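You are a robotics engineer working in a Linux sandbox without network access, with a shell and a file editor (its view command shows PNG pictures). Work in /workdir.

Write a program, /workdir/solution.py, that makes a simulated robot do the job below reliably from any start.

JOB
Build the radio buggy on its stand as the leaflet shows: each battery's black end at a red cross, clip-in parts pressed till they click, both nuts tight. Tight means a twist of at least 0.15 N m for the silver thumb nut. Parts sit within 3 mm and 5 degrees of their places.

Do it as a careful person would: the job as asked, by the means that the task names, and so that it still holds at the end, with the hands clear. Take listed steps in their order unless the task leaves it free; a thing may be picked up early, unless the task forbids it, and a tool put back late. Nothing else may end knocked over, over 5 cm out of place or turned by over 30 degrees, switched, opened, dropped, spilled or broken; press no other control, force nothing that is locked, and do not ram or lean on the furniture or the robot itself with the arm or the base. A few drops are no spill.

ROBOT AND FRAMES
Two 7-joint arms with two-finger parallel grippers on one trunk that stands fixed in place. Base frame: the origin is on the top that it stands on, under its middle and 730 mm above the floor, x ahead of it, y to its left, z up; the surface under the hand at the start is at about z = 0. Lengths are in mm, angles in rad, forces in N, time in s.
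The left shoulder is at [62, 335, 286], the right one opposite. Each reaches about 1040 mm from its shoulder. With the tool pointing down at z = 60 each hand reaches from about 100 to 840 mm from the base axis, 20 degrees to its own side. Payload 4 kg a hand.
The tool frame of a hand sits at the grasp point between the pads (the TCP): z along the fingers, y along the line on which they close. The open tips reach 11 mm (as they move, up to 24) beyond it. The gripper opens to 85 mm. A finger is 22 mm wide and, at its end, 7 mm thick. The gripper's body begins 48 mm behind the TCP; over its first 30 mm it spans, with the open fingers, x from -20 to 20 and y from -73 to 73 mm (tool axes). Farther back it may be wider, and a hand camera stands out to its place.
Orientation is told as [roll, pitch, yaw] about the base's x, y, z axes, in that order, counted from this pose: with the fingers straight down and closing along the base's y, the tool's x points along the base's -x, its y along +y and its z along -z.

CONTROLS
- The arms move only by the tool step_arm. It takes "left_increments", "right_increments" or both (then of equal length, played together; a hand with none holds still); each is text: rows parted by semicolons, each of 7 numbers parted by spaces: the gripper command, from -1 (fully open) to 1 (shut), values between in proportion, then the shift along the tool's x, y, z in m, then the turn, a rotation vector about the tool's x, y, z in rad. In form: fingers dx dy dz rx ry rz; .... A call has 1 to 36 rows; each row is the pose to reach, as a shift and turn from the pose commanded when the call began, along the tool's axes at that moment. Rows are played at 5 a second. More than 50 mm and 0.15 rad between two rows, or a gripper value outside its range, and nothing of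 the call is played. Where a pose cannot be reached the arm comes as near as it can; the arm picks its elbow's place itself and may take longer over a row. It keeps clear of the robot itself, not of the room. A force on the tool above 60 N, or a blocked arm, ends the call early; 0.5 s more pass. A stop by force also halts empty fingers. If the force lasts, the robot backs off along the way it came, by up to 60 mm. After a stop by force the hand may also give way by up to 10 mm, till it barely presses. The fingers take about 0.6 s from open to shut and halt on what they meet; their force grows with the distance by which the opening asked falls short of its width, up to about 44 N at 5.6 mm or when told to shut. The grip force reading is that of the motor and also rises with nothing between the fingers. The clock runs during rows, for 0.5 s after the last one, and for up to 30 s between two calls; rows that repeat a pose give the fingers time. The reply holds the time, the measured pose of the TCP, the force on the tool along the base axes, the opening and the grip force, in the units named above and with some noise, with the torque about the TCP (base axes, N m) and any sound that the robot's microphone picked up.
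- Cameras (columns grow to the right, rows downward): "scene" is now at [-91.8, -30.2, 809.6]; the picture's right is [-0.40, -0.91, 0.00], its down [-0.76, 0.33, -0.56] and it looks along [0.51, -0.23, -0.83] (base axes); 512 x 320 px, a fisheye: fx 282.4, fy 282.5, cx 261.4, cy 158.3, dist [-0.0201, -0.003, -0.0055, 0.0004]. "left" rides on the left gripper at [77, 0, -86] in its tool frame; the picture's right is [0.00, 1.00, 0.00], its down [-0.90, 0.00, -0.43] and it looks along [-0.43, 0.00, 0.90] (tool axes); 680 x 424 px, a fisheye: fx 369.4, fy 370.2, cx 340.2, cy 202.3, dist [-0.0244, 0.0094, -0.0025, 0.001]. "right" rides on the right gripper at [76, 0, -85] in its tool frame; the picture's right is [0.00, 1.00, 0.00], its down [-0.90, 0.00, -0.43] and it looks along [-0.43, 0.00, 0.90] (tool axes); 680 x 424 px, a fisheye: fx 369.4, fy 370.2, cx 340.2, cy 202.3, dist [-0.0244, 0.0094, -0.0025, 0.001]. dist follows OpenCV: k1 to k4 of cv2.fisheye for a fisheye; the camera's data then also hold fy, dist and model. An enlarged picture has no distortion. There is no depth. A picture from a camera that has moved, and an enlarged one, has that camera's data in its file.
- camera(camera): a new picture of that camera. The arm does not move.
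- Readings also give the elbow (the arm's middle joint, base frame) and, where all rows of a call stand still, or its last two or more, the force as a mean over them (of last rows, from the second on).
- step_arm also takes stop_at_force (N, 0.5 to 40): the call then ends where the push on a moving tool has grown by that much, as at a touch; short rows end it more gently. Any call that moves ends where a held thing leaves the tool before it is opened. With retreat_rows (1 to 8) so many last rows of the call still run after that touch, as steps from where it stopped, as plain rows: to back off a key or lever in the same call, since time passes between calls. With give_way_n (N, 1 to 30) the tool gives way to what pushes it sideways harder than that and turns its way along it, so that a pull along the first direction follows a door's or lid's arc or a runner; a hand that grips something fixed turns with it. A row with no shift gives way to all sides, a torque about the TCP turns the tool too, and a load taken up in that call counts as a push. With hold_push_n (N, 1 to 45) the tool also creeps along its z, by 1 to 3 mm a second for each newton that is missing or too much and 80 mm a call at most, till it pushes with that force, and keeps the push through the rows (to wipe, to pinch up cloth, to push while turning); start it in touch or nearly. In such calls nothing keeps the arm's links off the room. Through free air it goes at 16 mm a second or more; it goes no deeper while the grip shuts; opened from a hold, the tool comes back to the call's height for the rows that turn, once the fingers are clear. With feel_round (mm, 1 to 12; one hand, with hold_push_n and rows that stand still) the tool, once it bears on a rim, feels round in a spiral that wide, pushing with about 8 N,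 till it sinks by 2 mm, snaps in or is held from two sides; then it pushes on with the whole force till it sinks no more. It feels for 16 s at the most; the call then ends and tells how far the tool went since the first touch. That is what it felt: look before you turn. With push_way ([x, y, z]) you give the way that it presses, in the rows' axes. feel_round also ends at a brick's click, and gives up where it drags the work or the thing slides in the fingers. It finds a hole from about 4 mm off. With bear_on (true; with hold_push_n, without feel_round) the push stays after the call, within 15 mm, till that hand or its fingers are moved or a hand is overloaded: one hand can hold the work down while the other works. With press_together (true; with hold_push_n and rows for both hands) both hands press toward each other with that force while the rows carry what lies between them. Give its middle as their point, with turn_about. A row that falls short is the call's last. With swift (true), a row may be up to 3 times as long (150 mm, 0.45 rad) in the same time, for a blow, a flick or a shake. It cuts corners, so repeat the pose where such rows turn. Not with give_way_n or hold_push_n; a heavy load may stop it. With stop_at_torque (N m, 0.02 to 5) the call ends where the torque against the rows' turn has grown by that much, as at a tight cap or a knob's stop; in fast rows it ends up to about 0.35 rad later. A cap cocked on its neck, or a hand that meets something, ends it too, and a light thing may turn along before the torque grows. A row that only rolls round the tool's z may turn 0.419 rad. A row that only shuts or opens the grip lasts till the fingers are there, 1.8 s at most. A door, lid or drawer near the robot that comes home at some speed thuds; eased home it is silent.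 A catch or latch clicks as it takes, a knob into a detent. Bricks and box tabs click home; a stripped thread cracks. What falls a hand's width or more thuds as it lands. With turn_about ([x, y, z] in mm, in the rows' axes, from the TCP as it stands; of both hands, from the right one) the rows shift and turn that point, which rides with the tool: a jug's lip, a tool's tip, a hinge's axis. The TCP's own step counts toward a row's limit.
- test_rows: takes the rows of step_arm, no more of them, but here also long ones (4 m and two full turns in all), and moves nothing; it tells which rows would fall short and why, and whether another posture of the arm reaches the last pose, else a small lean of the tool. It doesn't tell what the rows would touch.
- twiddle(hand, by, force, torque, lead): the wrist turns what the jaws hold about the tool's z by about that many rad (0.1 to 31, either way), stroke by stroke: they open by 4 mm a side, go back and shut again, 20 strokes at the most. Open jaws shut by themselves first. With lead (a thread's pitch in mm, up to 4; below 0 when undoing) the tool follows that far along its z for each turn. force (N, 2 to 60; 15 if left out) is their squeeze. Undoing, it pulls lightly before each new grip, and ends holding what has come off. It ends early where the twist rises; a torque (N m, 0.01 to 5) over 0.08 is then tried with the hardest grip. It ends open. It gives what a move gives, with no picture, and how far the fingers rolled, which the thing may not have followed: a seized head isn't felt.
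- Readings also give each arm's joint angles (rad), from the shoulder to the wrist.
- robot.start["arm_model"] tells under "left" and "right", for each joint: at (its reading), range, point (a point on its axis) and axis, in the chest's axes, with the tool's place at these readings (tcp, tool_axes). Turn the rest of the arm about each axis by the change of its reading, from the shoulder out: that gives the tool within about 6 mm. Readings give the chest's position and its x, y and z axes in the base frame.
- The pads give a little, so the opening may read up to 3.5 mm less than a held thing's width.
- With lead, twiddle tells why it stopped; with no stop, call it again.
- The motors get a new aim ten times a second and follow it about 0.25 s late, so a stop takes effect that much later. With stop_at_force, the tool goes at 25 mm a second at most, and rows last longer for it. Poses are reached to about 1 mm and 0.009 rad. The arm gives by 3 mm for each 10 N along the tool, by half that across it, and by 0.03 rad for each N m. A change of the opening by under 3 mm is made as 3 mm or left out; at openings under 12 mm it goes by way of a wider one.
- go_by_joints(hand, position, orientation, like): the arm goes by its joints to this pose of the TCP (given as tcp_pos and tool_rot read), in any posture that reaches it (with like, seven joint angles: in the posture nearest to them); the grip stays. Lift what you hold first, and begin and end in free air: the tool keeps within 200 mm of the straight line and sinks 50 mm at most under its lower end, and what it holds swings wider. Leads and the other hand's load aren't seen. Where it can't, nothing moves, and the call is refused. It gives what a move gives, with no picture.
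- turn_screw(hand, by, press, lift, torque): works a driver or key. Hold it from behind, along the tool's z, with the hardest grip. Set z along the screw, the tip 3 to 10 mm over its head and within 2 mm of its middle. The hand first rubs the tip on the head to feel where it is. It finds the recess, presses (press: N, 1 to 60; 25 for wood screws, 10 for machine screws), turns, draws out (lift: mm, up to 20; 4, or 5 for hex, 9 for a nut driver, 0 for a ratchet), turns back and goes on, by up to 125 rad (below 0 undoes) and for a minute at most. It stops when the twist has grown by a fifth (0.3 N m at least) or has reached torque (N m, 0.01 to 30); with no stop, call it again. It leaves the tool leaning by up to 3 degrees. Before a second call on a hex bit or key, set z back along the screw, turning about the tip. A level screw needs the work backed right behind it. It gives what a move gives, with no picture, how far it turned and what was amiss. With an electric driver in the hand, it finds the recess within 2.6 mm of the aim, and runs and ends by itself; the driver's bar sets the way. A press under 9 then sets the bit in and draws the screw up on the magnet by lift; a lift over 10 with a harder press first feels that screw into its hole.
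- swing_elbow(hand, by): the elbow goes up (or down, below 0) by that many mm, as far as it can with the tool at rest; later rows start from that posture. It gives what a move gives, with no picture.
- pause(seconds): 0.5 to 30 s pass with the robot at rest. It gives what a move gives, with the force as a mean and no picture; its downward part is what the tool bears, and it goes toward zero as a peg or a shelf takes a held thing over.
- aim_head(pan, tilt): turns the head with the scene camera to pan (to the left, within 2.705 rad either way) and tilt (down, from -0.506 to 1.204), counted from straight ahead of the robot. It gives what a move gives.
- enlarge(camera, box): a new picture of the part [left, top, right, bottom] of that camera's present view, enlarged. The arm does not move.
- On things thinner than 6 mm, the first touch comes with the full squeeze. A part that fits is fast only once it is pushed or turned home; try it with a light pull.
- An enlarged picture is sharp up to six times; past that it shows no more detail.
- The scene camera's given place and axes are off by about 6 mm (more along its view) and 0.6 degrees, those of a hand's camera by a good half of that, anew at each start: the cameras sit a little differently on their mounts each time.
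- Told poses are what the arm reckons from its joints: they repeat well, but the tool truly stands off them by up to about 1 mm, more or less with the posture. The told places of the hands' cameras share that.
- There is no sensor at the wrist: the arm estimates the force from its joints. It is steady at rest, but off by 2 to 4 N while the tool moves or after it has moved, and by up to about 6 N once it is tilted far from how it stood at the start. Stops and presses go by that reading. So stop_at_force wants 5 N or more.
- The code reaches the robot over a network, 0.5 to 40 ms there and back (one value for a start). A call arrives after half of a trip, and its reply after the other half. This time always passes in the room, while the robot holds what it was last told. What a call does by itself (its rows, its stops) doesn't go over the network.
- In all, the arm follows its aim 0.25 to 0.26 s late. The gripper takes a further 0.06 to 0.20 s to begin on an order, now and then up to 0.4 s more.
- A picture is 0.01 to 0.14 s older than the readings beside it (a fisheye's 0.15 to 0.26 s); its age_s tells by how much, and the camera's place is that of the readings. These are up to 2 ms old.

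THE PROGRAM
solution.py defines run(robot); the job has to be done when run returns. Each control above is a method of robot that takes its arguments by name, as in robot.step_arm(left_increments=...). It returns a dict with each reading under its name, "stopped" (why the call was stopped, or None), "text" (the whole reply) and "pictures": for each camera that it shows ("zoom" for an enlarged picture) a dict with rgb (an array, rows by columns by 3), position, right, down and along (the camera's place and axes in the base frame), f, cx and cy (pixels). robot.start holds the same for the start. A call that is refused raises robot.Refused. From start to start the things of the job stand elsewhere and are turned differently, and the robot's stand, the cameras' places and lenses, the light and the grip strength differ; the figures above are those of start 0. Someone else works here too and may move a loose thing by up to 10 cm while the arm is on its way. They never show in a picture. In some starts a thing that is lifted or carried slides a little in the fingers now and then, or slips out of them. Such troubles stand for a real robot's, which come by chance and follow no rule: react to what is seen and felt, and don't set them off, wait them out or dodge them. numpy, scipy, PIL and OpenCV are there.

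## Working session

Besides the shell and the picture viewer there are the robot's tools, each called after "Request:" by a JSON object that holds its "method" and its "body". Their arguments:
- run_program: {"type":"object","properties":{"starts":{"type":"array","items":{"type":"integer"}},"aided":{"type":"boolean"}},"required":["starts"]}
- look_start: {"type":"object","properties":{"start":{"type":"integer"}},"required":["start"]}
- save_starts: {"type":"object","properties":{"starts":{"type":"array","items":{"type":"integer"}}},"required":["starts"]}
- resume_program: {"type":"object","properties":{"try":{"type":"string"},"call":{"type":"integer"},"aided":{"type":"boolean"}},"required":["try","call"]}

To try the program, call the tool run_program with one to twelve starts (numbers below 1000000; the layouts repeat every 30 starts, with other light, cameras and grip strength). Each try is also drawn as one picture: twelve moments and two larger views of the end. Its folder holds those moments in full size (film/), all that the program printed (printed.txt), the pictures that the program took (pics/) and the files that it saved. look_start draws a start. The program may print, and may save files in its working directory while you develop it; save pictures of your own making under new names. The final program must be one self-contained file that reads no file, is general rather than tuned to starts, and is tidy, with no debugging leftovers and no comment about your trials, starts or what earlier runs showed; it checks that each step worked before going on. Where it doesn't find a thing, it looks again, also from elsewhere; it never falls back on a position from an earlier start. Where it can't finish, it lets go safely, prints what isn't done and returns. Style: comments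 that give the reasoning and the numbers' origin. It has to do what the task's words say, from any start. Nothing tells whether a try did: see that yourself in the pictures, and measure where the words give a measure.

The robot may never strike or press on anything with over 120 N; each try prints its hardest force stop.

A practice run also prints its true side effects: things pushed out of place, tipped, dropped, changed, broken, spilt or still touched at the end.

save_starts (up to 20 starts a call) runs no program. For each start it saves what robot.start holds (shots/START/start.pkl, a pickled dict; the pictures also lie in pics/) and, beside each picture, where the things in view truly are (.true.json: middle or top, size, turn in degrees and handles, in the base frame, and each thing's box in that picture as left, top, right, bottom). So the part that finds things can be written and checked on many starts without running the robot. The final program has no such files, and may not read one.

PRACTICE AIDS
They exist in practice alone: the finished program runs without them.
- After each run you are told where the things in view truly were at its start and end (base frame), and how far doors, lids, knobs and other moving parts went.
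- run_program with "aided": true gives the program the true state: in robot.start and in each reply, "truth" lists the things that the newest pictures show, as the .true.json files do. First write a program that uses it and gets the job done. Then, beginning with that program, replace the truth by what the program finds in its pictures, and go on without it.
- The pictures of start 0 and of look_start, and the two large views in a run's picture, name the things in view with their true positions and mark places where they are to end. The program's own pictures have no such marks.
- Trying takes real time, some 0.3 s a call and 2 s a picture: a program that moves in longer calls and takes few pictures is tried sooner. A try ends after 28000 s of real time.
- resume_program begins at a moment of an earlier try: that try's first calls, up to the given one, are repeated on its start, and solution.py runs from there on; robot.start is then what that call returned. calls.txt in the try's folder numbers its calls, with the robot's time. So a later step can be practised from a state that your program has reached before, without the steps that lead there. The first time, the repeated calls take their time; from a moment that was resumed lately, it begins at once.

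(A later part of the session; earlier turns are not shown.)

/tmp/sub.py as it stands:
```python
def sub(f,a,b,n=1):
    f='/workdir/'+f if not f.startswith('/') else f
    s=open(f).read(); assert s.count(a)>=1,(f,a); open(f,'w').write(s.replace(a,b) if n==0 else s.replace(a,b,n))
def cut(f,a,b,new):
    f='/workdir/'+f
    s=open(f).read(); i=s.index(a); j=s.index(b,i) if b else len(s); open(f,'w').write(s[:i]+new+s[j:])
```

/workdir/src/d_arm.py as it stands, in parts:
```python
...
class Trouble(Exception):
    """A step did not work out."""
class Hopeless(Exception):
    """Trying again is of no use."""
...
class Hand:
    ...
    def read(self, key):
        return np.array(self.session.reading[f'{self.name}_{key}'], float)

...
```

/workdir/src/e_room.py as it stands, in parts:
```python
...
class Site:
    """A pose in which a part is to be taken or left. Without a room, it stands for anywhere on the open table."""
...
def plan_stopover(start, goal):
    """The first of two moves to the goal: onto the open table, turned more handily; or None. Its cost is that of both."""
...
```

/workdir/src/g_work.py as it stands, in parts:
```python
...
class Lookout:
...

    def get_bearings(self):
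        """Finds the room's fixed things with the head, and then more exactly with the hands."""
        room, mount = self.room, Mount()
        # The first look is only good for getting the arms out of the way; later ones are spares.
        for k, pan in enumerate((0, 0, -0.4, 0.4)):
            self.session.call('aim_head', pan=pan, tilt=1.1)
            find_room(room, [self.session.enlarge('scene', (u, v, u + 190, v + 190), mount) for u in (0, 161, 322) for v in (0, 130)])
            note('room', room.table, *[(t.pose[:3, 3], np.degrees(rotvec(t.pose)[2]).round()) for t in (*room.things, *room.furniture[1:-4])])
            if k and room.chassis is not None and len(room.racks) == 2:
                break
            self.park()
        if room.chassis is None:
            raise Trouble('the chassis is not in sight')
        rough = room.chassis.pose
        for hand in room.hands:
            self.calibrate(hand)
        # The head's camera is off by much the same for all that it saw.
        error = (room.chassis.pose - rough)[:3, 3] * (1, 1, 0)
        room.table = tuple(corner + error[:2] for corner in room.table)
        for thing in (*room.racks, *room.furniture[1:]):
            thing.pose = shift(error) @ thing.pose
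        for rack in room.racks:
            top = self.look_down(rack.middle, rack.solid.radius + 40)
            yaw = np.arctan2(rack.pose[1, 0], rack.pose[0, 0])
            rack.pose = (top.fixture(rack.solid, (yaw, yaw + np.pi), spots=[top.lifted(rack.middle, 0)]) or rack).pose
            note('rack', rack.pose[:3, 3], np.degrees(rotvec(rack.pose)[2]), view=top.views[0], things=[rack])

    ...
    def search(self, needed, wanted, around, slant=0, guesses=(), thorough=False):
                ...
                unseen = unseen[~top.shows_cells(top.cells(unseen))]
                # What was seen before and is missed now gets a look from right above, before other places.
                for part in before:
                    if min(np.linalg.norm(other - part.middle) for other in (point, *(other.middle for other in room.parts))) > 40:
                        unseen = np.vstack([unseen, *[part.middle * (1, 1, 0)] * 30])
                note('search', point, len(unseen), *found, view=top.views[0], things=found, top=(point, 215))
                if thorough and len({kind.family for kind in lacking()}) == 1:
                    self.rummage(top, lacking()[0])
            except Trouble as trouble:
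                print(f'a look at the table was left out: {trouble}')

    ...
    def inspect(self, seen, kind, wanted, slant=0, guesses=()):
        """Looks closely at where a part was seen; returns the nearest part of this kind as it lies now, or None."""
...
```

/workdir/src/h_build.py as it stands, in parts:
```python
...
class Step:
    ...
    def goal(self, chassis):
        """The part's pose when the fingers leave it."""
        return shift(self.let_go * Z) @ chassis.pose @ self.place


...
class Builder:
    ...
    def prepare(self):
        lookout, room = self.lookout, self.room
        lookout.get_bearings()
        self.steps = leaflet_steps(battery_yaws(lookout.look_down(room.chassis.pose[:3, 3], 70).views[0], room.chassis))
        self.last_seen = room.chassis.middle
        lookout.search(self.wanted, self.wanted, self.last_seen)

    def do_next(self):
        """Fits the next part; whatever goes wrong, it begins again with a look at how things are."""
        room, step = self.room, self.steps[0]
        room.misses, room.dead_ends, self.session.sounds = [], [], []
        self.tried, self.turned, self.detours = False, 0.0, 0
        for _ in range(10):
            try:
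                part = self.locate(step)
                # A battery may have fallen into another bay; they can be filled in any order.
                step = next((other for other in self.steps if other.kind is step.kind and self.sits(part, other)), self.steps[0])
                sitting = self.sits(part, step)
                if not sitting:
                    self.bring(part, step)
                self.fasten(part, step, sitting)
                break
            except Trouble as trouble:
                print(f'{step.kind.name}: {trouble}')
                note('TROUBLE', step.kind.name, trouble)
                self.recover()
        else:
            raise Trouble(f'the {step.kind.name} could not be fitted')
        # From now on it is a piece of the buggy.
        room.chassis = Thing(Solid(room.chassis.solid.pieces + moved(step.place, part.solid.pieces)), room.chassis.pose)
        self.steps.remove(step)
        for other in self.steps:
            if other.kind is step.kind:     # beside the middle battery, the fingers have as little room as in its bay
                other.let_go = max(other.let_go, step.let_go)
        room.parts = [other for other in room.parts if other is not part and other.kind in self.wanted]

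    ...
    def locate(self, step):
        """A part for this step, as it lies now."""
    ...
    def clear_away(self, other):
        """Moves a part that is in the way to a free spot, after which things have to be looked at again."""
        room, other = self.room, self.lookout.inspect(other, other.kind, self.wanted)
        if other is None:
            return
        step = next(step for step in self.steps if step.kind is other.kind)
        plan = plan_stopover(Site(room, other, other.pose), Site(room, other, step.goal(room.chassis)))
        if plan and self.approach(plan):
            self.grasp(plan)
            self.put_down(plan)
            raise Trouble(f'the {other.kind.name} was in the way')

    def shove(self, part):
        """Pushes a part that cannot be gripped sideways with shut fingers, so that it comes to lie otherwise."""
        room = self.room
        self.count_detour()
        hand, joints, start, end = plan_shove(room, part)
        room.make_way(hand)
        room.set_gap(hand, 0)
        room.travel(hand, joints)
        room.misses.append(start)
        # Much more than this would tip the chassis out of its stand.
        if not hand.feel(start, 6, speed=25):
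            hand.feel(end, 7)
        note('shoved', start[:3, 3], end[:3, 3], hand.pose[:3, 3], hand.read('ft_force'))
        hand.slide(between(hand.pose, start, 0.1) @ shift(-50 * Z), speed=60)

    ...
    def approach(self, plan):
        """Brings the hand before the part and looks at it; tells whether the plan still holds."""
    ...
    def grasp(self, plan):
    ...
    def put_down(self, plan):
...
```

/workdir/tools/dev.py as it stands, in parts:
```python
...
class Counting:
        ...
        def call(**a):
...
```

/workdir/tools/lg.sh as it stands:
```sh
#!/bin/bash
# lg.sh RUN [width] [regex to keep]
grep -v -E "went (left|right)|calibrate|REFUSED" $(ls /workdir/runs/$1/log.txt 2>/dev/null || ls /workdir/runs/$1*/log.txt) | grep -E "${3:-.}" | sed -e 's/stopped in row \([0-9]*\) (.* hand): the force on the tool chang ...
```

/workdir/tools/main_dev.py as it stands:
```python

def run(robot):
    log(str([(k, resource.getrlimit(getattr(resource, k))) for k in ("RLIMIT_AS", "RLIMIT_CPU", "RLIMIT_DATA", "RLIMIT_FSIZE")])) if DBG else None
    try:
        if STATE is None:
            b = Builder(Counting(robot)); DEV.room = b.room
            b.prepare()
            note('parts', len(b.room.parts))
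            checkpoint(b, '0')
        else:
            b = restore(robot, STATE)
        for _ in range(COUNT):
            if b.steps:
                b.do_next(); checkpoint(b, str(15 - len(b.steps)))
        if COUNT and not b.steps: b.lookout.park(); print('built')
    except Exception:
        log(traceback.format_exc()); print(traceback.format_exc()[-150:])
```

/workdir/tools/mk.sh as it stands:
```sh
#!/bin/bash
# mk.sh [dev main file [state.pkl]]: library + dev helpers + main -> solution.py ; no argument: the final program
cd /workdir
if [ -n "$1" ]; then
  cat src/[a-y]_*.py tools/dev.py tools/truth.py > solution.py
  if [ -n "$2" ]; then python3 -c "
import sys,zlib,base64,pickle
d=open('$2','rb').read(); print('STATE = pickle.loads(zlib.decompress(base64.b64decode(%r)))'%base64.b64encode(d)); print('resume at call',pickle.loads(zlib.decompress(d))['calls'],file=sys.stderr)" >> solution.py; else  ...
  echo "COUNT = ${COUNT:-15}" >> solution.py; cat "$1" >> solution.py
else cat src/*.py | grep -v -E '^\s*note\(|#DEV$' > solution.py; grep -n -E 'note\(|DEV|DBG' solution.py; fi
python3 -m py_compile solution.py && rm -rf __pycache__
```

```bash
cd /workdir && tools/lg.sh 041_start12 150 | awk '$1>=172 && $1<=240' | grep -v study; echo; tools/lg.sh 041_start33 150 "plan battery|grasp.* (14|50.20) "; for r in 041_start33 040_start36 040_start5; do echo $r; tools/lg.sh $r 130 | sed -n '/plan aerial/,/CHECKPOINT 14/p' | grep -E "plan|approach|grasp|in hand|line up|down|felt|pushed" | tail -14; done
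```

```text
174 inspect receiver receiver(409,-265,8)0.99
179 approach 0.99 0.79 0.01 1.72
182 grasp False 0.00 36 [-0.43 -0.29 0.08] [-1. -0.3 0.4]
184 TROUBLE front axle the fingers missed it
187 inspect front axle axle(354,52,11)0.81 front(265,144,24)0.76
193 settle front(265,143,23)0.81 [22.29 -0.25 0.11]
197 inspect receiver receiver(466,-234,8)0.99
199 settle level receiver(466,-234,8)0.99
204 approach 1.00 1.32 0.01 1.46
207 grasp False 24.10 24 [0.1 0. 0.33] [-2. 0.8 -0.7]
209 in hand [0.84 0.98 0.99 0.99] [-0.55 -0.12 0.11] [0.05 0.19 0.04]
214 in hand [0.98 0.98 1. 1.] [0. 0. 0.] [-0. 0. -0.]
218 TROUBLE front axle the receiver was in the way
221 inspect front axle front(265,144,23)0.73
227 settle front(265,143,23)0.81 [44.51 -0.37 0.01]
227 plan front axle right 1.54 True 0.12 0.01 0
233 approach 0.80 1.28 0.01 14.41
236 grasp False 33.10 47.00 [-0. -0.66 -0.66] [-1.4 -0.3 4.3]
238 in hand [0.79 0.81 0.8 0.8] [0. 0. 0.] [-0. 0. -0.]

244 plan battery right 0.20 True 0.00 0.00 1
253 grasp False 14.00 14 [0.37 0.05 0.05] [-0.8 0.3 1.1]
277 plan battery left 5.95 True 0.26 0.00 1
284 grasp False 13.60 14 [0.51 -0.28 -0.47] [2.5 2.2 0.6]
308 plan battery left 0.07 True 0.00 0.00 1
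314 grasp False 14.00 14 [-0.31 -0.31 -0.09] [3.1 2. -1.]
041_start33
520 plan aerial left 0.79 True 0.26 0.26 1
525 approach 0.85 0.35 0.00 4.14
528 grasp False 12.50 11.80 [-0.1 0.14 -0.17] [2.5 1.3 1.]
530 in hand [0.62 0.71 0.86 0.85] [2.39 0.81 -2.7] [1.04 -1.88 0.36]
534 in hand [0.8 0.8 0.85 0.84] [-1.45 0.23 1.32] [0.07 2.21 0.07]
534 line up [-1.57 -0.31 14.67] [0.26 2.41 0.19]
536 in hand [0.85 0.85 0.86 0.87] [0. 0. 0.] [0. 0. -0.]
536 line up [0.3 0.56 14.07] [0.01 0.19 0.1]
538 down True [0.7 0.16 9.37] [2.4 3.1 -1.1]
540 in hand [0.74 0.87 0.89 0.88] [-0.01 -0.32 0.15] [-0.59 0.27 -0.1]
540 line up [-1.31 -0.7 16.85] [0.58 0.41 -0.26]
542 down True [-0.21 -0.3 9.65] [3.1 2.4 -1.4]
543 felt round [-0.41 0.3 -6.55] [1.5 3.7 -0.9]
040_start36
765 plan aerial right 0.75 True 0.26 0.26 1
769 approach 0.87 0.44 0.00 4.46
772 grasp False 12.40 11.80 [0.35 0.21 0.15] [1. -2. 0.9]
774 in hand [0.91 0.91 0.91 0.9] [0. 0. 0.] [-0. -0. 0.]
777 in hand [0.83 0.85 0.87 0.79] [0. 0. 0.] [-0. -0. -0.]
777 line up [0.7 -0.94 17.04] [0.29 -0.14 -0.54]
779 down True [0. 0.26 7.94] [0.2 -0.5 0.7]
781 in hand [0.82 0.85 0.86 0.82] [0. 0. 0.] [0. 0. -0.]
781 line up [0.76 -0.3 16.79] [-0.18 -0.23 -1.08]
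783 down True [-0.24 0.2 8.29] [0.5 -1.4 1.5]
784 felt round [1.46 -0.1 0.39] [1. -1.4 3.1]
040_start5
999 approach 0.93 1.85 0.01 0.10
1002 grasp False 12.50 11.80 [-0.12 0.28 0.65] [1.1 1.3 3.2]
1004 in hand [0.55 0.97 0.97 0.96] [-0.65 -0.58 -0.87] [0.01 0.03 -0.]
1010 in hand [0.81 0.92 0.92 0.92] [0.66 -0.31 0.26] [0.37 0.9 0.21]
1010 line up [-0.07 -0.73 16.] [-0.67 0.85 -0.01]
1012 in hand [0.82 0.89 0.89 0.9] [0.38 -0.33 0.04] [0.38 0.45 0.22]
1012 line up [-0.18 -0.67 14.73] [-0.68 0.21 -0.07]
1014 down True [0.22 0.63 8.03] [2.2 1.6 3.2]
1016 in hand [0.76 0.85 0.92 0.94] [-0.7 0.53 -0.77] [-0.6 -1.38 -0.35]
1016 line up [3.25 0.49 15.51] [0.65 -1.23 -0.15]
1018 in hand [0.92 0.96 0.96 0.97] [-0.17 -0. -0.09] [-0.01 -0.25 0.01]
1018 line up [0.1 -0.3 14.27] [0.15 0.18 -0.02]
1020 down True [0.5 -0.2 8.37] [1.6 2.7 3.9]
1021 felt round [2.7 -1.9 -5.03] [2.9 1.1 3.6]
```

```bash
cd /workdir && cat > /tmp/ed.py <<'E'
exec(open('/tmp/sub.py').read())
f='src/h_build.py'
cut(f,'''        room, other = self.room, self.lookout.inspect(other, other.kind, self.wanted)''','    def shove','''        room, kind = self.room, other.kind
        other = self.lookout.inspect(other, kind, self.wanted)
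        if other is not None:
            step = next(step for step in self.steps if step.kind is kind)
            plan = plan_stopover(Site(room, other, other.pose), Site(room, other, step.goal(room.chassis)))
            if plan is None:
                self.shove(other)
            elif self.approach(plan):
                self.grasp(plan)
                self.put_down(plan)
        raise Trouble(f'the {kind.name} was in the way')

''')
sub(f,"        for _ in range(10):\n            try:\n                part = self.locate(step)","        for _ in range(14):\n            try:\n                part = self.locate(step)")
sub(f,"            except Trouble as trouble:\n                print(f'{step.kind.name}: {trouble}')","            except (Trouble, self.session.robot.Refused) as trouble:\n                print(f'{step.kind.name}: {trouble}')")
sub(f,'''        lookout.get_bearings()
''','''        for pan in (0, -0.3, 0.3):
            try:
                lookout.get_bearings(pan)
                break
            except Trouble as trouble:
                print(f'getting the bearings: {trouble}')
        else:
            raise Hopeless('the chassis is not to be found')
''')
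f='src/g_work.py'
sub(f,"def get_bearings(self):","def get_bearings(self, pan):")
sub(f,'''        for k, pan in enumerate((0, 0, -0.4, 0.4)):
            self.session.call('aim_head', pan=pan, tilt=1.1)''','''        for k, aside in enumerate((0, 0, -0.4, 0.4)):
            self.session.call('aim_head', pan=pan + aside, tilt=1.1)''')
E
python3 /tmp/ed.py; tools/mk.sh tools/main_dev.py; free -m
```

```text
               total        used        free      shared  buff/cache   available
Mem:            3984         394        3355          13         475        3589
Swap:              0           0           0
```

Request:
{"method": "run_program", "body": {"starts": [15,16,19,64]}}

```text
start 15: the program ran to its end; ended at 1902 s after 621 calls; force stops 0; side effects: none; picture: runs/042_start15/film.png
truly, at the start (base frame, mm): geared rear axle middle [283.0, 74.0, 24.0], turned -96.0 degrees; plain front axle middle [299.0, 177.0, 24.0], turned -118.0 degrees; buggy body middle [155.0, -94.0, 16.0], turned 68.0 degrees; toy motor middle [89.0, 191.0, 8.0], turned 148.0 degrees; gearbox cover middle [411.0, 297.0, 14.0], turned -45.0 degrees; axle clamp middle [212.0, 307.0, 11.0], turned -103.0 degrees; orange battery middle [445.0, 212.0, 7.0], turned -5.0 degrees; orange battery middle [443.0, 51.0, 18.0], turned 175.0 degrees; orange battery middle [406.0, -70.0, 7.0], turned -78.0 degrees; radio receiver middle [202.0, -419.0, 9.0], turned 145.0 degrees; buggy bumper middle [204.0, -319.0, 7.0], turned 102.0 degrees; silver thumb nut middle [379.0, -230.0, 14.0], turned -47.0 degrees; silver thumb nut middle [317.0, -419.0, 14.0], turned 101.0 degrees; buggy aerial middle [450.0, -445.0, 58.0], turned -90.0 degrees; buggy wing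 middle [324.0, -559.0, 12.0], turned 119.0 degrees; buggy leaflet middle [597.0, -128.0, 133.0], turned -92.0 degrees
truly, at the end (base frame, mm): geared rear axle middle [311.0, -68.0, 45.0], turned -90.0 degrees; plain front axle middle [310.0, -232.0, 45.0], turned -90.0 degrees; buggy body middle [310.0, -159.0, 68.0], turned -91.0 degrees; gearbox cover middle [310.0, -73.0, 47.0], turned 90.0 degrees; axle clamp middle [311.0, -231.0, 44.0], turned 90.0 degrees; orange battery middle [310.0, -142.0, 39.0], turned -89.0 degrees; orange battery middle [328.0, -142.0, 39.0], turned -90.0 degrees; orange battery middle [293.0, -142.0, 39.0], turned -90.0 degrees; buggy bumper middle [311.0, -264.0, 39.0], turned -90.0 degrees; silver thumb nut middle [310.0, -105.0, 81.0], turned 169.0 degrees; silver thumb nut middle [311.0, -209.0, 81.0], turned -31.0 degrees; buggy aerial middle [324.0, -74.0, 114.0], turned 101.0 degrees; buggy wing middle [310.0, -39.0, 65.0], turned 90.0 degrees
rear axle: the battery was in the way
front axle: the thumb nut was in the way
built

start 16: the program ran to its end; ended at 1791 s after 621 calls; force stops 0; side effects: none; picture: runs/042_start16/film.png
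truly, at the start (base frame, mm): geared rear axle middle [184.0, 216.0, 24.0], turned -115.0 degrees; plain front axle middle [297.0, 374.0, 24.0], turned -97.0 degrees; buggy body middle [197.0, -260.0, 16.0], turned -87.0 degrees; toy motor middle [193.0, 83.0, 8.0], turned -124.0 degrees; gearbox cover middle [289.0, 268.0, 14.0], turned -176.0 degrees; axle clamp middle [356.0, 475.0, 11.0], turned -107.0 degrees; orange battery middle [383.0, 316.0, 7.0], turned -106.0 degrees; orange battery middle [349.0, 223.0, 7.0], turned -74.0 degrees; orange battery middle [458.0, 84.0, 7.0], turned -143.0 degrees; radio receiver middle [478.0, -384.0, 9.0], turned -38.0 degrees; buggy bumper middle [151.0, -81.0, 7.0], turned 101.0 degrees; silver thumb nut middle [550.0, -228.0, 14.0], turned -48.0 degrees; silver thumb nut middle [276.0, -282.0, 14.0], turned -55.0 degrees; buggy aerial middle [450.0, -245.0, 58.0], turned -90.0 degrees; buggy wing middle [390.0, -172.0, 12.0], turned 2.0 degrees; buggy leaflet middle [617.0, 57.0, 133.0], turned -88.0 degrees
truly, at the end (base frame, mm): geared rear axle middle [310.0, 132.0, 45.0], turned -90.0 degrees; plain front axle middle [310.0, -32.0, 45.0], turned 90.0 degrees; buggy body middle [310.0, 41.0, 68.0], turned -90.0 degrees; toy motor middle [307.0, 116.0, 45.0], turned -90.0 degrees; gearbox cover middle [309.0, 126.0, 47.0], turned 91.0 degrees; axle clamp middle [310.0, -32.0, 44.0], turned 90.0 degrees; orange battery middle [310.0, 58.0, 39.0], turned -90.0 degrees; orange battery middle [328.0, 58.0, 39.0], turned -90.0 degrees; orange battery middle [292.0, 58.0, 39.0], turned -90.0 degrees; radio receiver middle [310.0, 12.0, 41.0], turned 90.0 degrees; buggy bumper middle [311.0, -65.0, 39.0], turned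 -90.0 degrees; silver thumb nut middle [310.0, -10.0, 81.0], turned 57.0 degrees; silver thumb nut middle [310.0, 94.0, 81.0], turned 175.0 degrees; buggy aerial middle [324.0, 126.0, 114.0], turned 32.0 degrees; buggy wing middle [309.0, 161.0, 65.0], turned 89.0 degrees
rear axle: it has slipped out
thumb nut: stopped (left hand): the held thing left the tool; the commanded pose is now the measured one
built

start 19: the program ran to its end; ended at 1836 s after 637 calls; force stops 0; side effects: none; picture: runs/042_start19/film.png
truly, at the start (base frame, mm): geared rear axle middle [286.0, 253.0, 24.0], turned -91.0 degrees; plain front axle middle [224.0, 377.0, 24.0], turned -102.0 degrees; buggy body middle [119.0, -176.0, 16.0], turned 153.0 degrees; toy motor middle [128.0, 104.0, 8.0], turned 176.0 degrees; gearbox cover middle [343.0, 501.0, 14.0], turned 150.0 degrees; axle clamp middle [207.0, 490.0, 11.0], turned -110.0 degrees; orange battery middle [555.0, 363.0, 7.0], turned -74.0 degrees; orange battery middle [404.0, 163.0, 7.0], turned 27.0 degrees; orange battery middle [503.0, 242.0, 7.0], turned -109.0 degrees; radio receiver middle [469.0, 97.0, 9.0], turned -79.0 degrees; buggy bumper middle [279.0, -352.0, 7.0], turned 162.0 degrees; silver thumb nut middle [392.0, -61.0, 14.0], turned 44.0 degrees; silver thumb nut middle [364.0, -146.0, 14.0], turned 162.0 degrees; buggy aerial middle [450.0, -245.0, 58.0], turned -90.0 degrees; buggy wing middle [247.0, -343.0, 12.0], turned -85.0 degrees; buggy leaflet middle [614.0, -15.0, 133.0], turned -93.0 degrees
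truly, at the end (base frame, mm): geared rear axle middle [309.0, 132.0, 45.0], turned -89.0 degrees; plain front axle middle [311.0, -32.0, 45.0], turned -90.0 degrees; buggy body middle [311.0, 40.0, 68.0], turned -90.0 degrees; toy motor middle [307.0, 116.0, 45.0], turned -90.0 degrees; gearbox cover middle [309.0, 126.0, 47.0], turned -90.0 degrees; axle clamp middle [310.0, -32.0, 44.0], turned -90.0 degrees; orange battery middle [310.0, 58.0, 39.0], turned -90.0 degrees; orange battery middle [292.0, 58.0, 39.0], turned -90.0 degrees; orange battery middle [328.0, 58.0, 39.0], turned -90.0 degrees; radio receiver middle [310.0, 12.0, 41.0], turned -90.0 degrees; buggy bumper middle [311.0, -65.0, 39.0], turned -90.0 degrees; silver thumb nut middle [310.0, 94.0, 81.0], turned -95.0 degrees; silver thumb nut middle [310.0, -10.0, 81.0], turned 27.0 degrees; buggy aerial middle [323.0, 125.0, 114.0], turned -75.0 degrees; buggy wing middle [309.0, 160.0, 65.0], turned 90.0 degrees
rear axle: the battery was in the way
front axle: the thumb nut was in the way
built

start 64: the program ran to its end; ended at 1944 s after 660 calls; force stops 0; side effects: none; picture: runs/042_start64/film.png
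truly, at the start (base frame, mm): geared rear axle middle [281.0, 66.0, 24.0], turned -84.0 degrees; plain front axle middle [322.0, 186.0, 24.0], turned -109.0 degrees; buggy body middle [199.0, -442.0, 16.0], turned 4.0 degrees; toy motor middle [174.0, -19.0, 8.0], turned 22.0 degrees; gearbox cover middle [135.0, 120.0, 14.0], turned -31.0 degrees; axle clamp middle [403.0, -55.0, 11.0], turned 172.0 degrees; orange battery middle [464.0, 231.0, 7.0], turned 95.0 degrees; orange battery middle [556.0, 154.0, 7.0], turned 154.0 degrees; orange battery middle [423.0, 100.0, 17.0], turned -176.0 degrees; radio receiver middle [195.0, -145.0, 9.0], turned 139.0 degrees; buggy bumper middle [594.0, -553.0, 7.0], turned -87.0 degrees; silver thumb nut middle [417.0, -144.0, 14.0], turned -115.0 degrees; silver thumb nut middle [341.0, -386.0, 14.0], turned -104.0 degrees; buggy aerial middle [450.0, -445.0, 58.0], turned -90.0 degrees; buggy wing middle [580.0, -573.0, 18.0], turned -71.0 degrees; buggy chassis middle [310.0, -150.0, 54.0], turned -90.0 degrees
truly, at the end (base frame, mm): geared rear axle middle [310.0, -68.0, 45.0], turned -90.0 degrees; plain front axle middle [310.0, -231.0, 45.0], turned -90.0 degrees; buggy body middle [310.0, -159.0, 68.0], turned -90.0 degrees; toy motor middle [308.0, -83.0, 45.0], turned -90.0 degrees; gearbox cover middle [310.0, -73.0, 47.0], turned 91.0 degrees; axle clamp middle [310.0, -231.0, 44.0], turned -91.0 degrees; orange battery middle [310.0, -142.0, 39.0], turned -89.0 degrees; orange battery middle [327.0, -142.0, 39.0], turned -90.0 degrees; orange battery middle [292.0, -142.0, 39.0], turned -91.0 degrees; radio receiver middle [310.0, -187.0, 41.0], turned -91.0 degrees; buggy bumper middle [310.0, -264.0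, 39.0], turned -90.0 degrees; silver thumb nut middle [310.0, -105.0, 81.0], turned 119.0 degrees; silver thumb nut middle [310.0, -209.0, 81.0], turned 126.0 degrees; buggy aerial middle [323.0, -74.0, 114.0], turned 31.0 degrees; buggy wing middle [310.0, -39.0, 65.0], turned 90.0 degrees
rear axle: the axle clamp was in the way
gearbox cover: it has slid so that the fingers have no room
bumper: the wing was in the way
built
```

```bash
cd /workdir; tools/sm.py 042 | cut -c1-170
```

```text
== 042_start15
 s0 77 plan motor right 5.48 False 0.01 0.00 1
 s1 143 TROUBLE rear axle the battery was in the way
 s3 222 TROUBLE front axle the thumb nut was in the way
 s6 310 settle level battery(443,51,16)0.91
 s8 388 buggy 0.75 [-0.13 -2.44 0.05] 0.25
 s8 395 buggy 0.75 [0.73 -2.55 0.32] 0.41
 s12 510 down True [-0.06 -0.35 13.74] [-1.8 -0.2 -1.5]
 s13 563 settle aerial(450,-445,56)0.71 [-0.34 0.38 4.27]
 s13 578 down True [-0.04 0.39 6.79] [-1. 0.3 0.]
  CHECKPOINT 15 call 614 cpu 473 mem 439 | built
== 042_start16
 s0 83 plan motor right 5.15 False 0.01 0.00 1
 s0 120 <step_arm> heard: pop
 s1 146 TROUBLE rear axle it has slipped out
 s1 160 settle rear(174,194,24)0.79 [-1.53 0.98 0.04]
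 s11 440 <go_by_joints> stopped (left hand): the held thing left the tool; the commanded pose is now the measured one
 s11 440 TROUBLE thumb nut stopped (left hand): the held thing left the tool; the commanded pose is now the measured one
 s11 449 settle level nut(313,-217,12)0.89
 s13 561 settle aerial(449,-245,55)0.59 [0.7 0.88 -9.18]
 s13 567 settle level aerial(450,-244,56)0.82
 s14 608 down True [0.42 -0.21 12.12] [1.4 0.3 -0.6]
 s14 612 down True [-0.13 -0.06 11.48] [1.4 -0.8 -0.6]
 s14 613 felt round [-0.63 2.84 -1.42] [2.3 -1.1 -1.1]
  CHECKPOINT 15 call 618 cpu 379 mem 530 | built
== 042_start19
 s0 75 plan motor right 5.15 False 0.00 0.00 1
 s0 115 felt round [0.79 0.92 2.13] [1.7 -3.6 -0.6]
 s1 149 TROUBLE rear axle the battery was in the way
 s3 220 TROUBLE front axle the thumb nut was in the way
 s8 371 settle level bumper(279,-352,7)0.98
 s8 371 plan bumper right 2.84 False 0.27 0.26 1
 s11 501 buggy 0.86 [2.48 0.66 -0.31] -0.06
 s11 512 buggy 0.83 [2.28 0.66 -0.82] -0.22
 s13 587 settle level aerial(450,-245,58)0.92
 s13 606 placed 0.68 [0.99 0.14 0.2] 0.83 0
  CHECKPOINT 15 call 635 cpu 434 mem 594 | built
== 042_start64
 s0 77 plan motor right 5.23 False 0.01 0.00 1
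 s1 145 TROUBLE rear axle the axle clamp was in the way
 s2 183 in hand [0.22 0.24 0.31 0.73] [1.25 0.13 7.73] [-0.09 -16.61 0.36]
 s2 185 TROUBLE gearbox cover it has slid so that the fingers have no room
 s2 197 settle level cover(132,126,14)0.89
 s2 219 felt round [-1.54 0.98 0.77] [-0.6 0.9 3.]
 s5 283 settle level battery(423,100,17)0.89
 s8 380 settle level bumper(594,-553,7)0.71
 s8 388 settle wing(580,-572,17)0.83 [-0.44 -0.29 -0.18]
 s8 388 settle bumper(594,-552,7)0.95 [-10.21 179.68 0.09]
 s8 400 in hand [0.5 0.61 0.74 0.78] [-0.01 -0.06 1.68] [0.94 7.44 0.03]
 s8 404 TROUBLE bumper the wing was in the way
 s11 501 down True [0.22 0.07 11.] [-0.4 0.1 1.3]
 s11 503 in hand [0.76 0.77 0.85 0.73] [0.43 -0.08 -1.3] [-0.06 -3.7 -0.04]
 s11 503 buggy 0.77 [1.23 2.26 -0.16] 0.97
 s11 507 down True [0.18 0.49 12.3] [-1.2 0.6 0.1]
 s11 508 felt round [-3.82 1.59 5.1] [-0.6 0.3 -0.3]
 s12 559 down True [0.5 -0.16 12.35] [0.2 1.6 0.9]
 s13 608 settle level aerial(451,-445,57)0.87
  CHECKPOINT 15 call 656 cpu 442 mem 417 | built
```

```bash
cd /workdir; ls; wc -l src/*.py; cat tools/mk.sh; cat tools/main_fault.py; ls runs | tail -20
```

```text
pics
runs
shots
solution.py
src
start0
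tools
view
   234 src/a_geom.py
   254 src/b_models.py
   217 src/c_vision.py
   240 src/d_arm.py
   439 src/e_room.py
   346 src/f_find.py
   188 src/g_work.py
   491 src/h_build.py
    17 src/z_main.py
  2426 total
#!/bin/bash
# mk.sh [dev main file [state.pkl]]: library + dev helpers + main -> solution.py ; no argument: the final program
cd /workdir
if [ -n "$1" ]; then
  cat src/[a-y]_*.py tools/dev.py tools/truth.py > solution.py
  if [ -n "$2" ]; then python3 -c "
import sys,zlib,base64,pickle
d=open('$2','rb').read(); print('STATE = pickle.loads(zlib.decompress(base64.b64decode(%r)))'%base64.b64encode(d)); print('resume at call',pickle.loads(zlib.decompress(d))['calls'],file=sys.stderr)" >> solution.py; else echo "STATE = None" >> solution.py; fi
  echo "COUNT = ${COUNT:-15}" >> solution.py; cat "$1" >> solution.py
else cat src/*.py | grep -v -E '^\s*note\(|#DEV$' > solution.py; grep -n -E 'note\(|DEV|DBG' solution.py; fi
python3 -m py_compile solution.py && rm -rf __pycache__

class Faulty(Builder):
    drops = {}
    def put_in(self, plan, step):
        k = 15 - len(self.steps)
        if self.drops.get(k):
            self.drops[k] -= 1
            dice = np.random.default_rng(int(abs(self.room.chassis.pose[0, 3]) * 1000) + DEV.calls)
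            goal = plan.goal
            for _ in range(8):
                off = self.room.chassis.pose[:3, :3] @ (dice.uniform(-45, 45), dice.uniform(-30, 30), 0)
                plan.goal = nudged(goal, np.r_[off, 0, 0, dice.uniform(-0.5, 0.5)])
                h = step.entry + 22 - step.let_go
                while h < 120 and self.room.chassis.clearance(carry(shift(h * Z) @ plan.goal, plan.part.solid.skin(4))).min() < 12: h += 5
                try: self.carry_over(plan, h + 10); break
                except Trouble: pass
            hand = plan.hand
            note('DROP', step.kind.name, (hand.pose @ inv(plan.grip))[:3, 3])
            hand.set_gap(max(hand.gap, plan.hold.width) + 14); self.session.call('pause', seconds=1)
            hand.slide(shift(30 * Z) @ hand.pose); hand.set_gap(0)
            self.check_held(plan)
        return Builder.put_in(self, plan, step)

def run(robot):
    try:
        if STATE is None:
            b = Builder(Counting(robot)); DEV.room = b.room
            b.prepare()
            note('parts', len(b.room.parts))
            checkpoint(b, '0')
        else:
            b = restore(robot, STATE)
        b.__class__ = Faulty
        dice = np.random.default_rng(int(abs(b.room.chassis.pose[0, 3]) * 1000))
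        b.drops = DROPS(dice); log('DROPS %s' % b.drops)
        for _ in range(COUNT):
            if b.steps:
                try: b.do_next()
                except (Trouble, Hopeless) as e:
                    log('TROUBLE GIVEN UP %s %s' % (b.steps[0].kind.name, e)); print('GIVEN UP', b.steps[0].kind.name)
                    if b.steps[0].kind in (BODY, NUT) or 15 - len(b.steps) < 5: raise
                    b.recover(); b.lost = None; del b.steps[0]
                checkpoint(b, str(15 - len(b.steps)))
        if COUNT and not b.steps: b.lookout.park(); print('built')
    except Exception:
        log(traceback.format_exc()); print(traceback.format_exc()[-150:])
def DROPS(dice): return {5: 1, 6: 1, 7: 1, int(dice.choice([8, 9])): 1, int(dice.choice([13, 14, 11, 12])): 1}
035_start8
036_start18
037_start13
037_start38
037_start47
037_start48
038_start47
039_start47
040_start3
040_start30
040_start36
040_start5
041_start12
041_start14
041_start33
041_start9
042_start15
042_start16
042_start19
042_start64
```

```bash
cd /workdir; cat src/a_geom.py src/z_main.py
```

```text
import collections
import functools
import itertools
import re

import cv2
import numpy as np
from scipy.optimize import least_squares
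from scipy.spatial import ConvexHull
from scipy.spatial.distance import cdist
from scipy.spatial.transform import Rotation

X, Y, Z = np.eye(3)
BATCH = 1000    # points or rays that are worked on at once; more would only take memory


# ---------------------------------------------------------------- geometry (mm, rad)

def unit(v):
    v = np.asarray(v, float)
    return v / (np.linalg.norm(v, axis=-1, keepdims=True) + 1e-12)


def batches(rows):
    return (rows[k:k + BATCH] for k in range(0, len(rows), BATCH))


def turn(vector):
    """The 4 x 4 pose that turns by a rotation vector."""
    T = np.eye(4)
    T[:3, :3] = cv2.Rodrigues(np.asarray(vector, float))[0]
    return T


def swing(a, b):
    """The shortest turn that takes direction a to direction b."""
    axis = np.cross(a, b)
    return turn(unit(axis) * np.arctan2(np.linalg.norm(axis), np.dot(a, b)))


def shift(x, y=None, z=None):
    T = np.eye(4)
    T[:3, 3] = x if y is None else (x, y, z)
    return T


def frame(x_axis, y_axis, z_axis, origin):
    T = shift(origin)
    T[:3, :3] = np.column_stack([x_axis, y_axis, z_axis])
    return T


def inv(T):
    out = np.eye(4)
    out[:3, :3] = T[:3, :3].T
    out[:3, 3] = -T[:3, :3].T @ T[:3, 3]
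    return out


def carry(T, points):
    return np.asarray(points, float) @ T[:3, :3].T + T[:3, 3]


def rotvec(T):
    return Rotation.from_matrix(T[:3, :3]).as_rotvec()


def nudged(T, twist):
    """T shifted by twist[:3] and turned by twist[3:] about its own origin, both in the outer axes."""
    out = T.copy()
    out[:3, :3] = turn(twist[3:])[:3, :3] @ T[:3, :3]
    out[:3, 3] += twist[:3]
    return out


def between(A, B, share):
    """The pose that lies this share of the way from A to B."""
    return nudged(A, share * np.r_[B[:3, 3] - A[:3, 3], rotvec(B @ inv(A))])


def apart(A, B):
    """Distance and angle between two poses."""
    return np.linalg.norm(A[:3, 3] - B[:3, 3]), np.linalg.norm(rotvec(B @ inv(A)))


def box(xs, ys, zs, paint, bevel=None):
    """A block. bevel = (height, inset in x, inset in y) draws its top in, like the chassis' lead-ins."""
    if bevel is None:
        return np.array(list(itertools.product(xs, ys, zs)), float), paint
    h, dx, dy = bevel
    (x0, x1), (y0, y1) = sorted(xs), sorted(ys)
    lower = itertools.product(xs, ys, (zs[0], zs[1] - h))
    upper = itertools.product((x0 + dx, x1 - dx), (y0 + dy, y1 - dy), zs[1:])
    return np.array([*lower, *upper], float), paint


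def prism(axis, outline, span, paint):
    """An outline, given in the two other coordinates, drawn out along an axis (0, 1 or 2)."""
    return np.array([np.insert(np.array(p, float), axis, s) for s in span for p in outline]), paint


def lathe(axis, profile, paint, at=(0, 0), sides=24):
    """A round piece from (place along the axis, radius) pairs."""
    angles = np.arange(sides) * 2 * np.pi / sides
    # Corners lie a little outside the circle and flats as much inside it.
    ring = np.c_[np.cos(angles), np.sin(angles)] * 2 / (1 + np.cos(np.pi / sides))
    return np.vstack([np.insert(ring * r + at, axis, s, axis=1) for s, r in profile]), paint


def moved(T, pieces):
    return [(carry(T, corners), paint) for corners, paint in pieces]


class Solid:
    """A union of convex, painted pieces, for ray casting, clearance tests and edge prediction."""

    def __init__(self, pieces):
        self.pieces = pieces
        self.corners = np.vstack([corners for corners, _ in pieces])
        self.paints = np.array([PAINTS.index(paint) for _, paint in pieces])
        planes, self.first, ends, sides, owner = [], [], [], [], []
        base = 0
        for k, (corners, _) in enumerate(pieces):
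            hull = ConvexHull(corners)
            self.first.append(sum(map(len, planes)))
            _, once = np.unique(hull.equations.round(4) + 0.0, axis=0, return_index=True)
            planes.append(hull.equations[once])
            normals = hull.equations[:, :3]
            for a, (triangle, neighbours) in enumerate(zip(hull.simplices, hull.neighbors)):
                for opposite, b in enumerate(neighbours):
                    if a < b and normals[a] @ normals[b] < 0.99999:
                        ends.append(base + np.delete(triangle, opposite))
                        sides.append((normals[a], normals[b]))
                        owner.append(k)
            base += len(corners)
        self.planes = np.vstack(planes).astype(np.float32)
        self.ends, self.sides, self.owner = np.array(ends), np.array(sides), np.array(owner)
        # Facets of round pieces meet at under 25 degrees and show no line between them.
        self.creased = (self.sides[:, 0] * self.sides[:, 1]).sum(1) < np.cos(0.45)
        self.low, self.high = self.corners.min(0), self.corners.max(0)
        self.middle = (self.low + self.high) / 2
        self.radius = np.linalg.norm(self.corners - self.middle, axis=1).max()

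    def cast(self, origin, rays):
        """For each ray, how many of its lengths away it enters the solid (inf if never), and the paint there."""
        if len(rays) > BATCH:
            return tuple(map(np.concatenate, zip(*(self.cast(origin, batch) for batch in batches(rays)))))
        closing = rays.astype(np.float32) @ self.planes[:, :3].T
        closing[np.abs(closing) < 1e-7] = 1e-7
        reach = -(self.planes[:, :3] @ origin.astype(np.float32) + self.planes[:, 3]) / closing
        enter = np.maximum.reduceat(np.where(closing < 0, reach, 0), self.first, axis=1)
        leave = np.minimum.reduceat(np.where(closing > 0, reach, np.inf), self.first, axis=1)
        enter[enter >= leave] = np.inf
        return enter.min(1), self.paints[enter.argmin(1)]

    def heights(self, points):
        """How far each point lies outside each piece, by its faces."""
        return np.maximum.reduceat(points.astype(np.float32) @ self.planes[:, :3].T + self.planes[:, 3], self.first, axis=1)

    def clearance(self, points, exact_within=25):
        """A lower bound on each point's distance from the solid; negative inside it."""
        out = np.maximum(self.low - points, points - self.high).max(1)
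        near = out < exact_within
        if near.any():
            out[near] = np.maximum(out[near], np.concatenate([self.heights(batch).min(1) for batch in batches(points[near])]))
        return out

    def advance(self, points, least_margin, start):
        """How far the solid can go along its z, coming from this start behind it, until it is within a margin of a point.

        The margin grows towards the back, where a small turn about the origin makes a large shift.
        """
        least = np.inf
        for (corners, _), planes in zip(self.pieces, np.split(self.planes, self.first[1:])):
            margin = least_margin * max(1, -corners[:, 2].max() / 25)
            low, high = corners.min(0) - margin, corners.max(0) + margin
            ahead = points[(points[:, 0] > low[0]) & (points[:, 0] < high[0]) & (points[:, 1] > low[1]) & (points[:, 1] < high[1])]
            if len(ahead):
                facing = np.where(np.abs(planes[:, 2]) < 1e-6, 1e-6, planes[:, 2])
                reach = (ahead @ planes[:, :3].T + planes[:, 3] - margin) / facing
                enter, leave = reach[:, facing > 0].max(1), reach[:, facing < 0].min(1)
                least = min(least, enter[leave > np.maximum(enter, start)].min(initial=np.inf))
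        return least

    @functools.cache
    def skin(self, spacing):
        """Points all over the surface, about this far apart; corners and edges are preferred."""
        ends = self.corners[self.ends]
        edge, share = self.along_edges(np.arange(len(ends)), spacing / 2)
        points = [self.corners, ends[edge, 0] + share[:, None] * (ends[edge, 1] - ends[edge, 0])]
        for corners, _ in self.pieces:
            for a, b, c in corners[ConvexHull(corners).simplices]:
                steps = [np.linspace(0, 1, 2 + int(1.5 * np.linalg.norm(side) / spacing)) for side in (b - a, c - a)]
                u, v = (grid.ravel() for grid in np.meshgrid(*steps))
                points.append((a + u[:, None] * (b - a) + v[:, None] * (c - a))[u + v <= 1])
        points = np.vstack(points)
        points = points[self.clearance(points) > -0.05]
        points = points[np.unique(np.floor(points / spacing), axis=0, return_index=True)[1]]
        return np.vstack([points, self.corners]).astype(np.float32)

    @functools.cache
    def skin_paints(self, spacing):
        """Later pieces paint over earlier ones, as labels do."""
        return np.concatenate([self.paints[::-1][(self.heights(batch)[:, ::-1] < 0.3).argmax(1)] for batch in batches(self.skin(spacing))])

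    def along_edges(self, chosen, spacing):
        """Evenly spaced samples on the chosen edges: the edge and the share of its length."""
        lengths = np.linalg.norm(np.diff(self.corners[self.ends[chosen]], axis=1)[:, 0], axis=1)
        total = np.cumsum(lengths)
        marks = np.arange(spacing / 2, total[-1], spacing)
        k = np.searchsorted(total, marks)
        return chosen[k], 1 - (total[k] - marks) / lengths[k]


class Thing:
    """A solid at a pose."""

    def __init__(self, solid, pose):
        self.solid, self.pose = solid, pose

    @property
    def middle(self):
        return carry(self.pose, self.solid.middle)

    def outline(self, border=0):
        """The corners of a box round it."""
        return carry(self.pose, list(itertools.product(*zip(self.solid.low - border, self.solid.high + border))))

    def cast(self, origin, rays):
        back = inv(self.pose)
        return self.solid.cast(carry(back, origin), rays @ back[:3, :3].T)

    def clearance(self, points, exact_within=25):
        return self.solid.clearance(carry(inv(self.pose), points), exact_within)


def run(robot):
    builder = Builder(robot)
    try:
        builder.prepare()
        while builder.steps:
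            builder.do_next()
    except (Trouble, Hopeless, robot.Refused) as trouble:
        print(f'Stopped: {trouble}. Not fitted: {", ".join(kind.name for kind in builder.wanted)}.')
    else:
        print('The buggy is built.', *builder.doubts, sep='\n')
    try:
        builder.recover()
        builder.lookout.park()
    except (Trouble, robot.Refused) as trouble:
        print(f'The arms could not be parked: {trouble}.')
```

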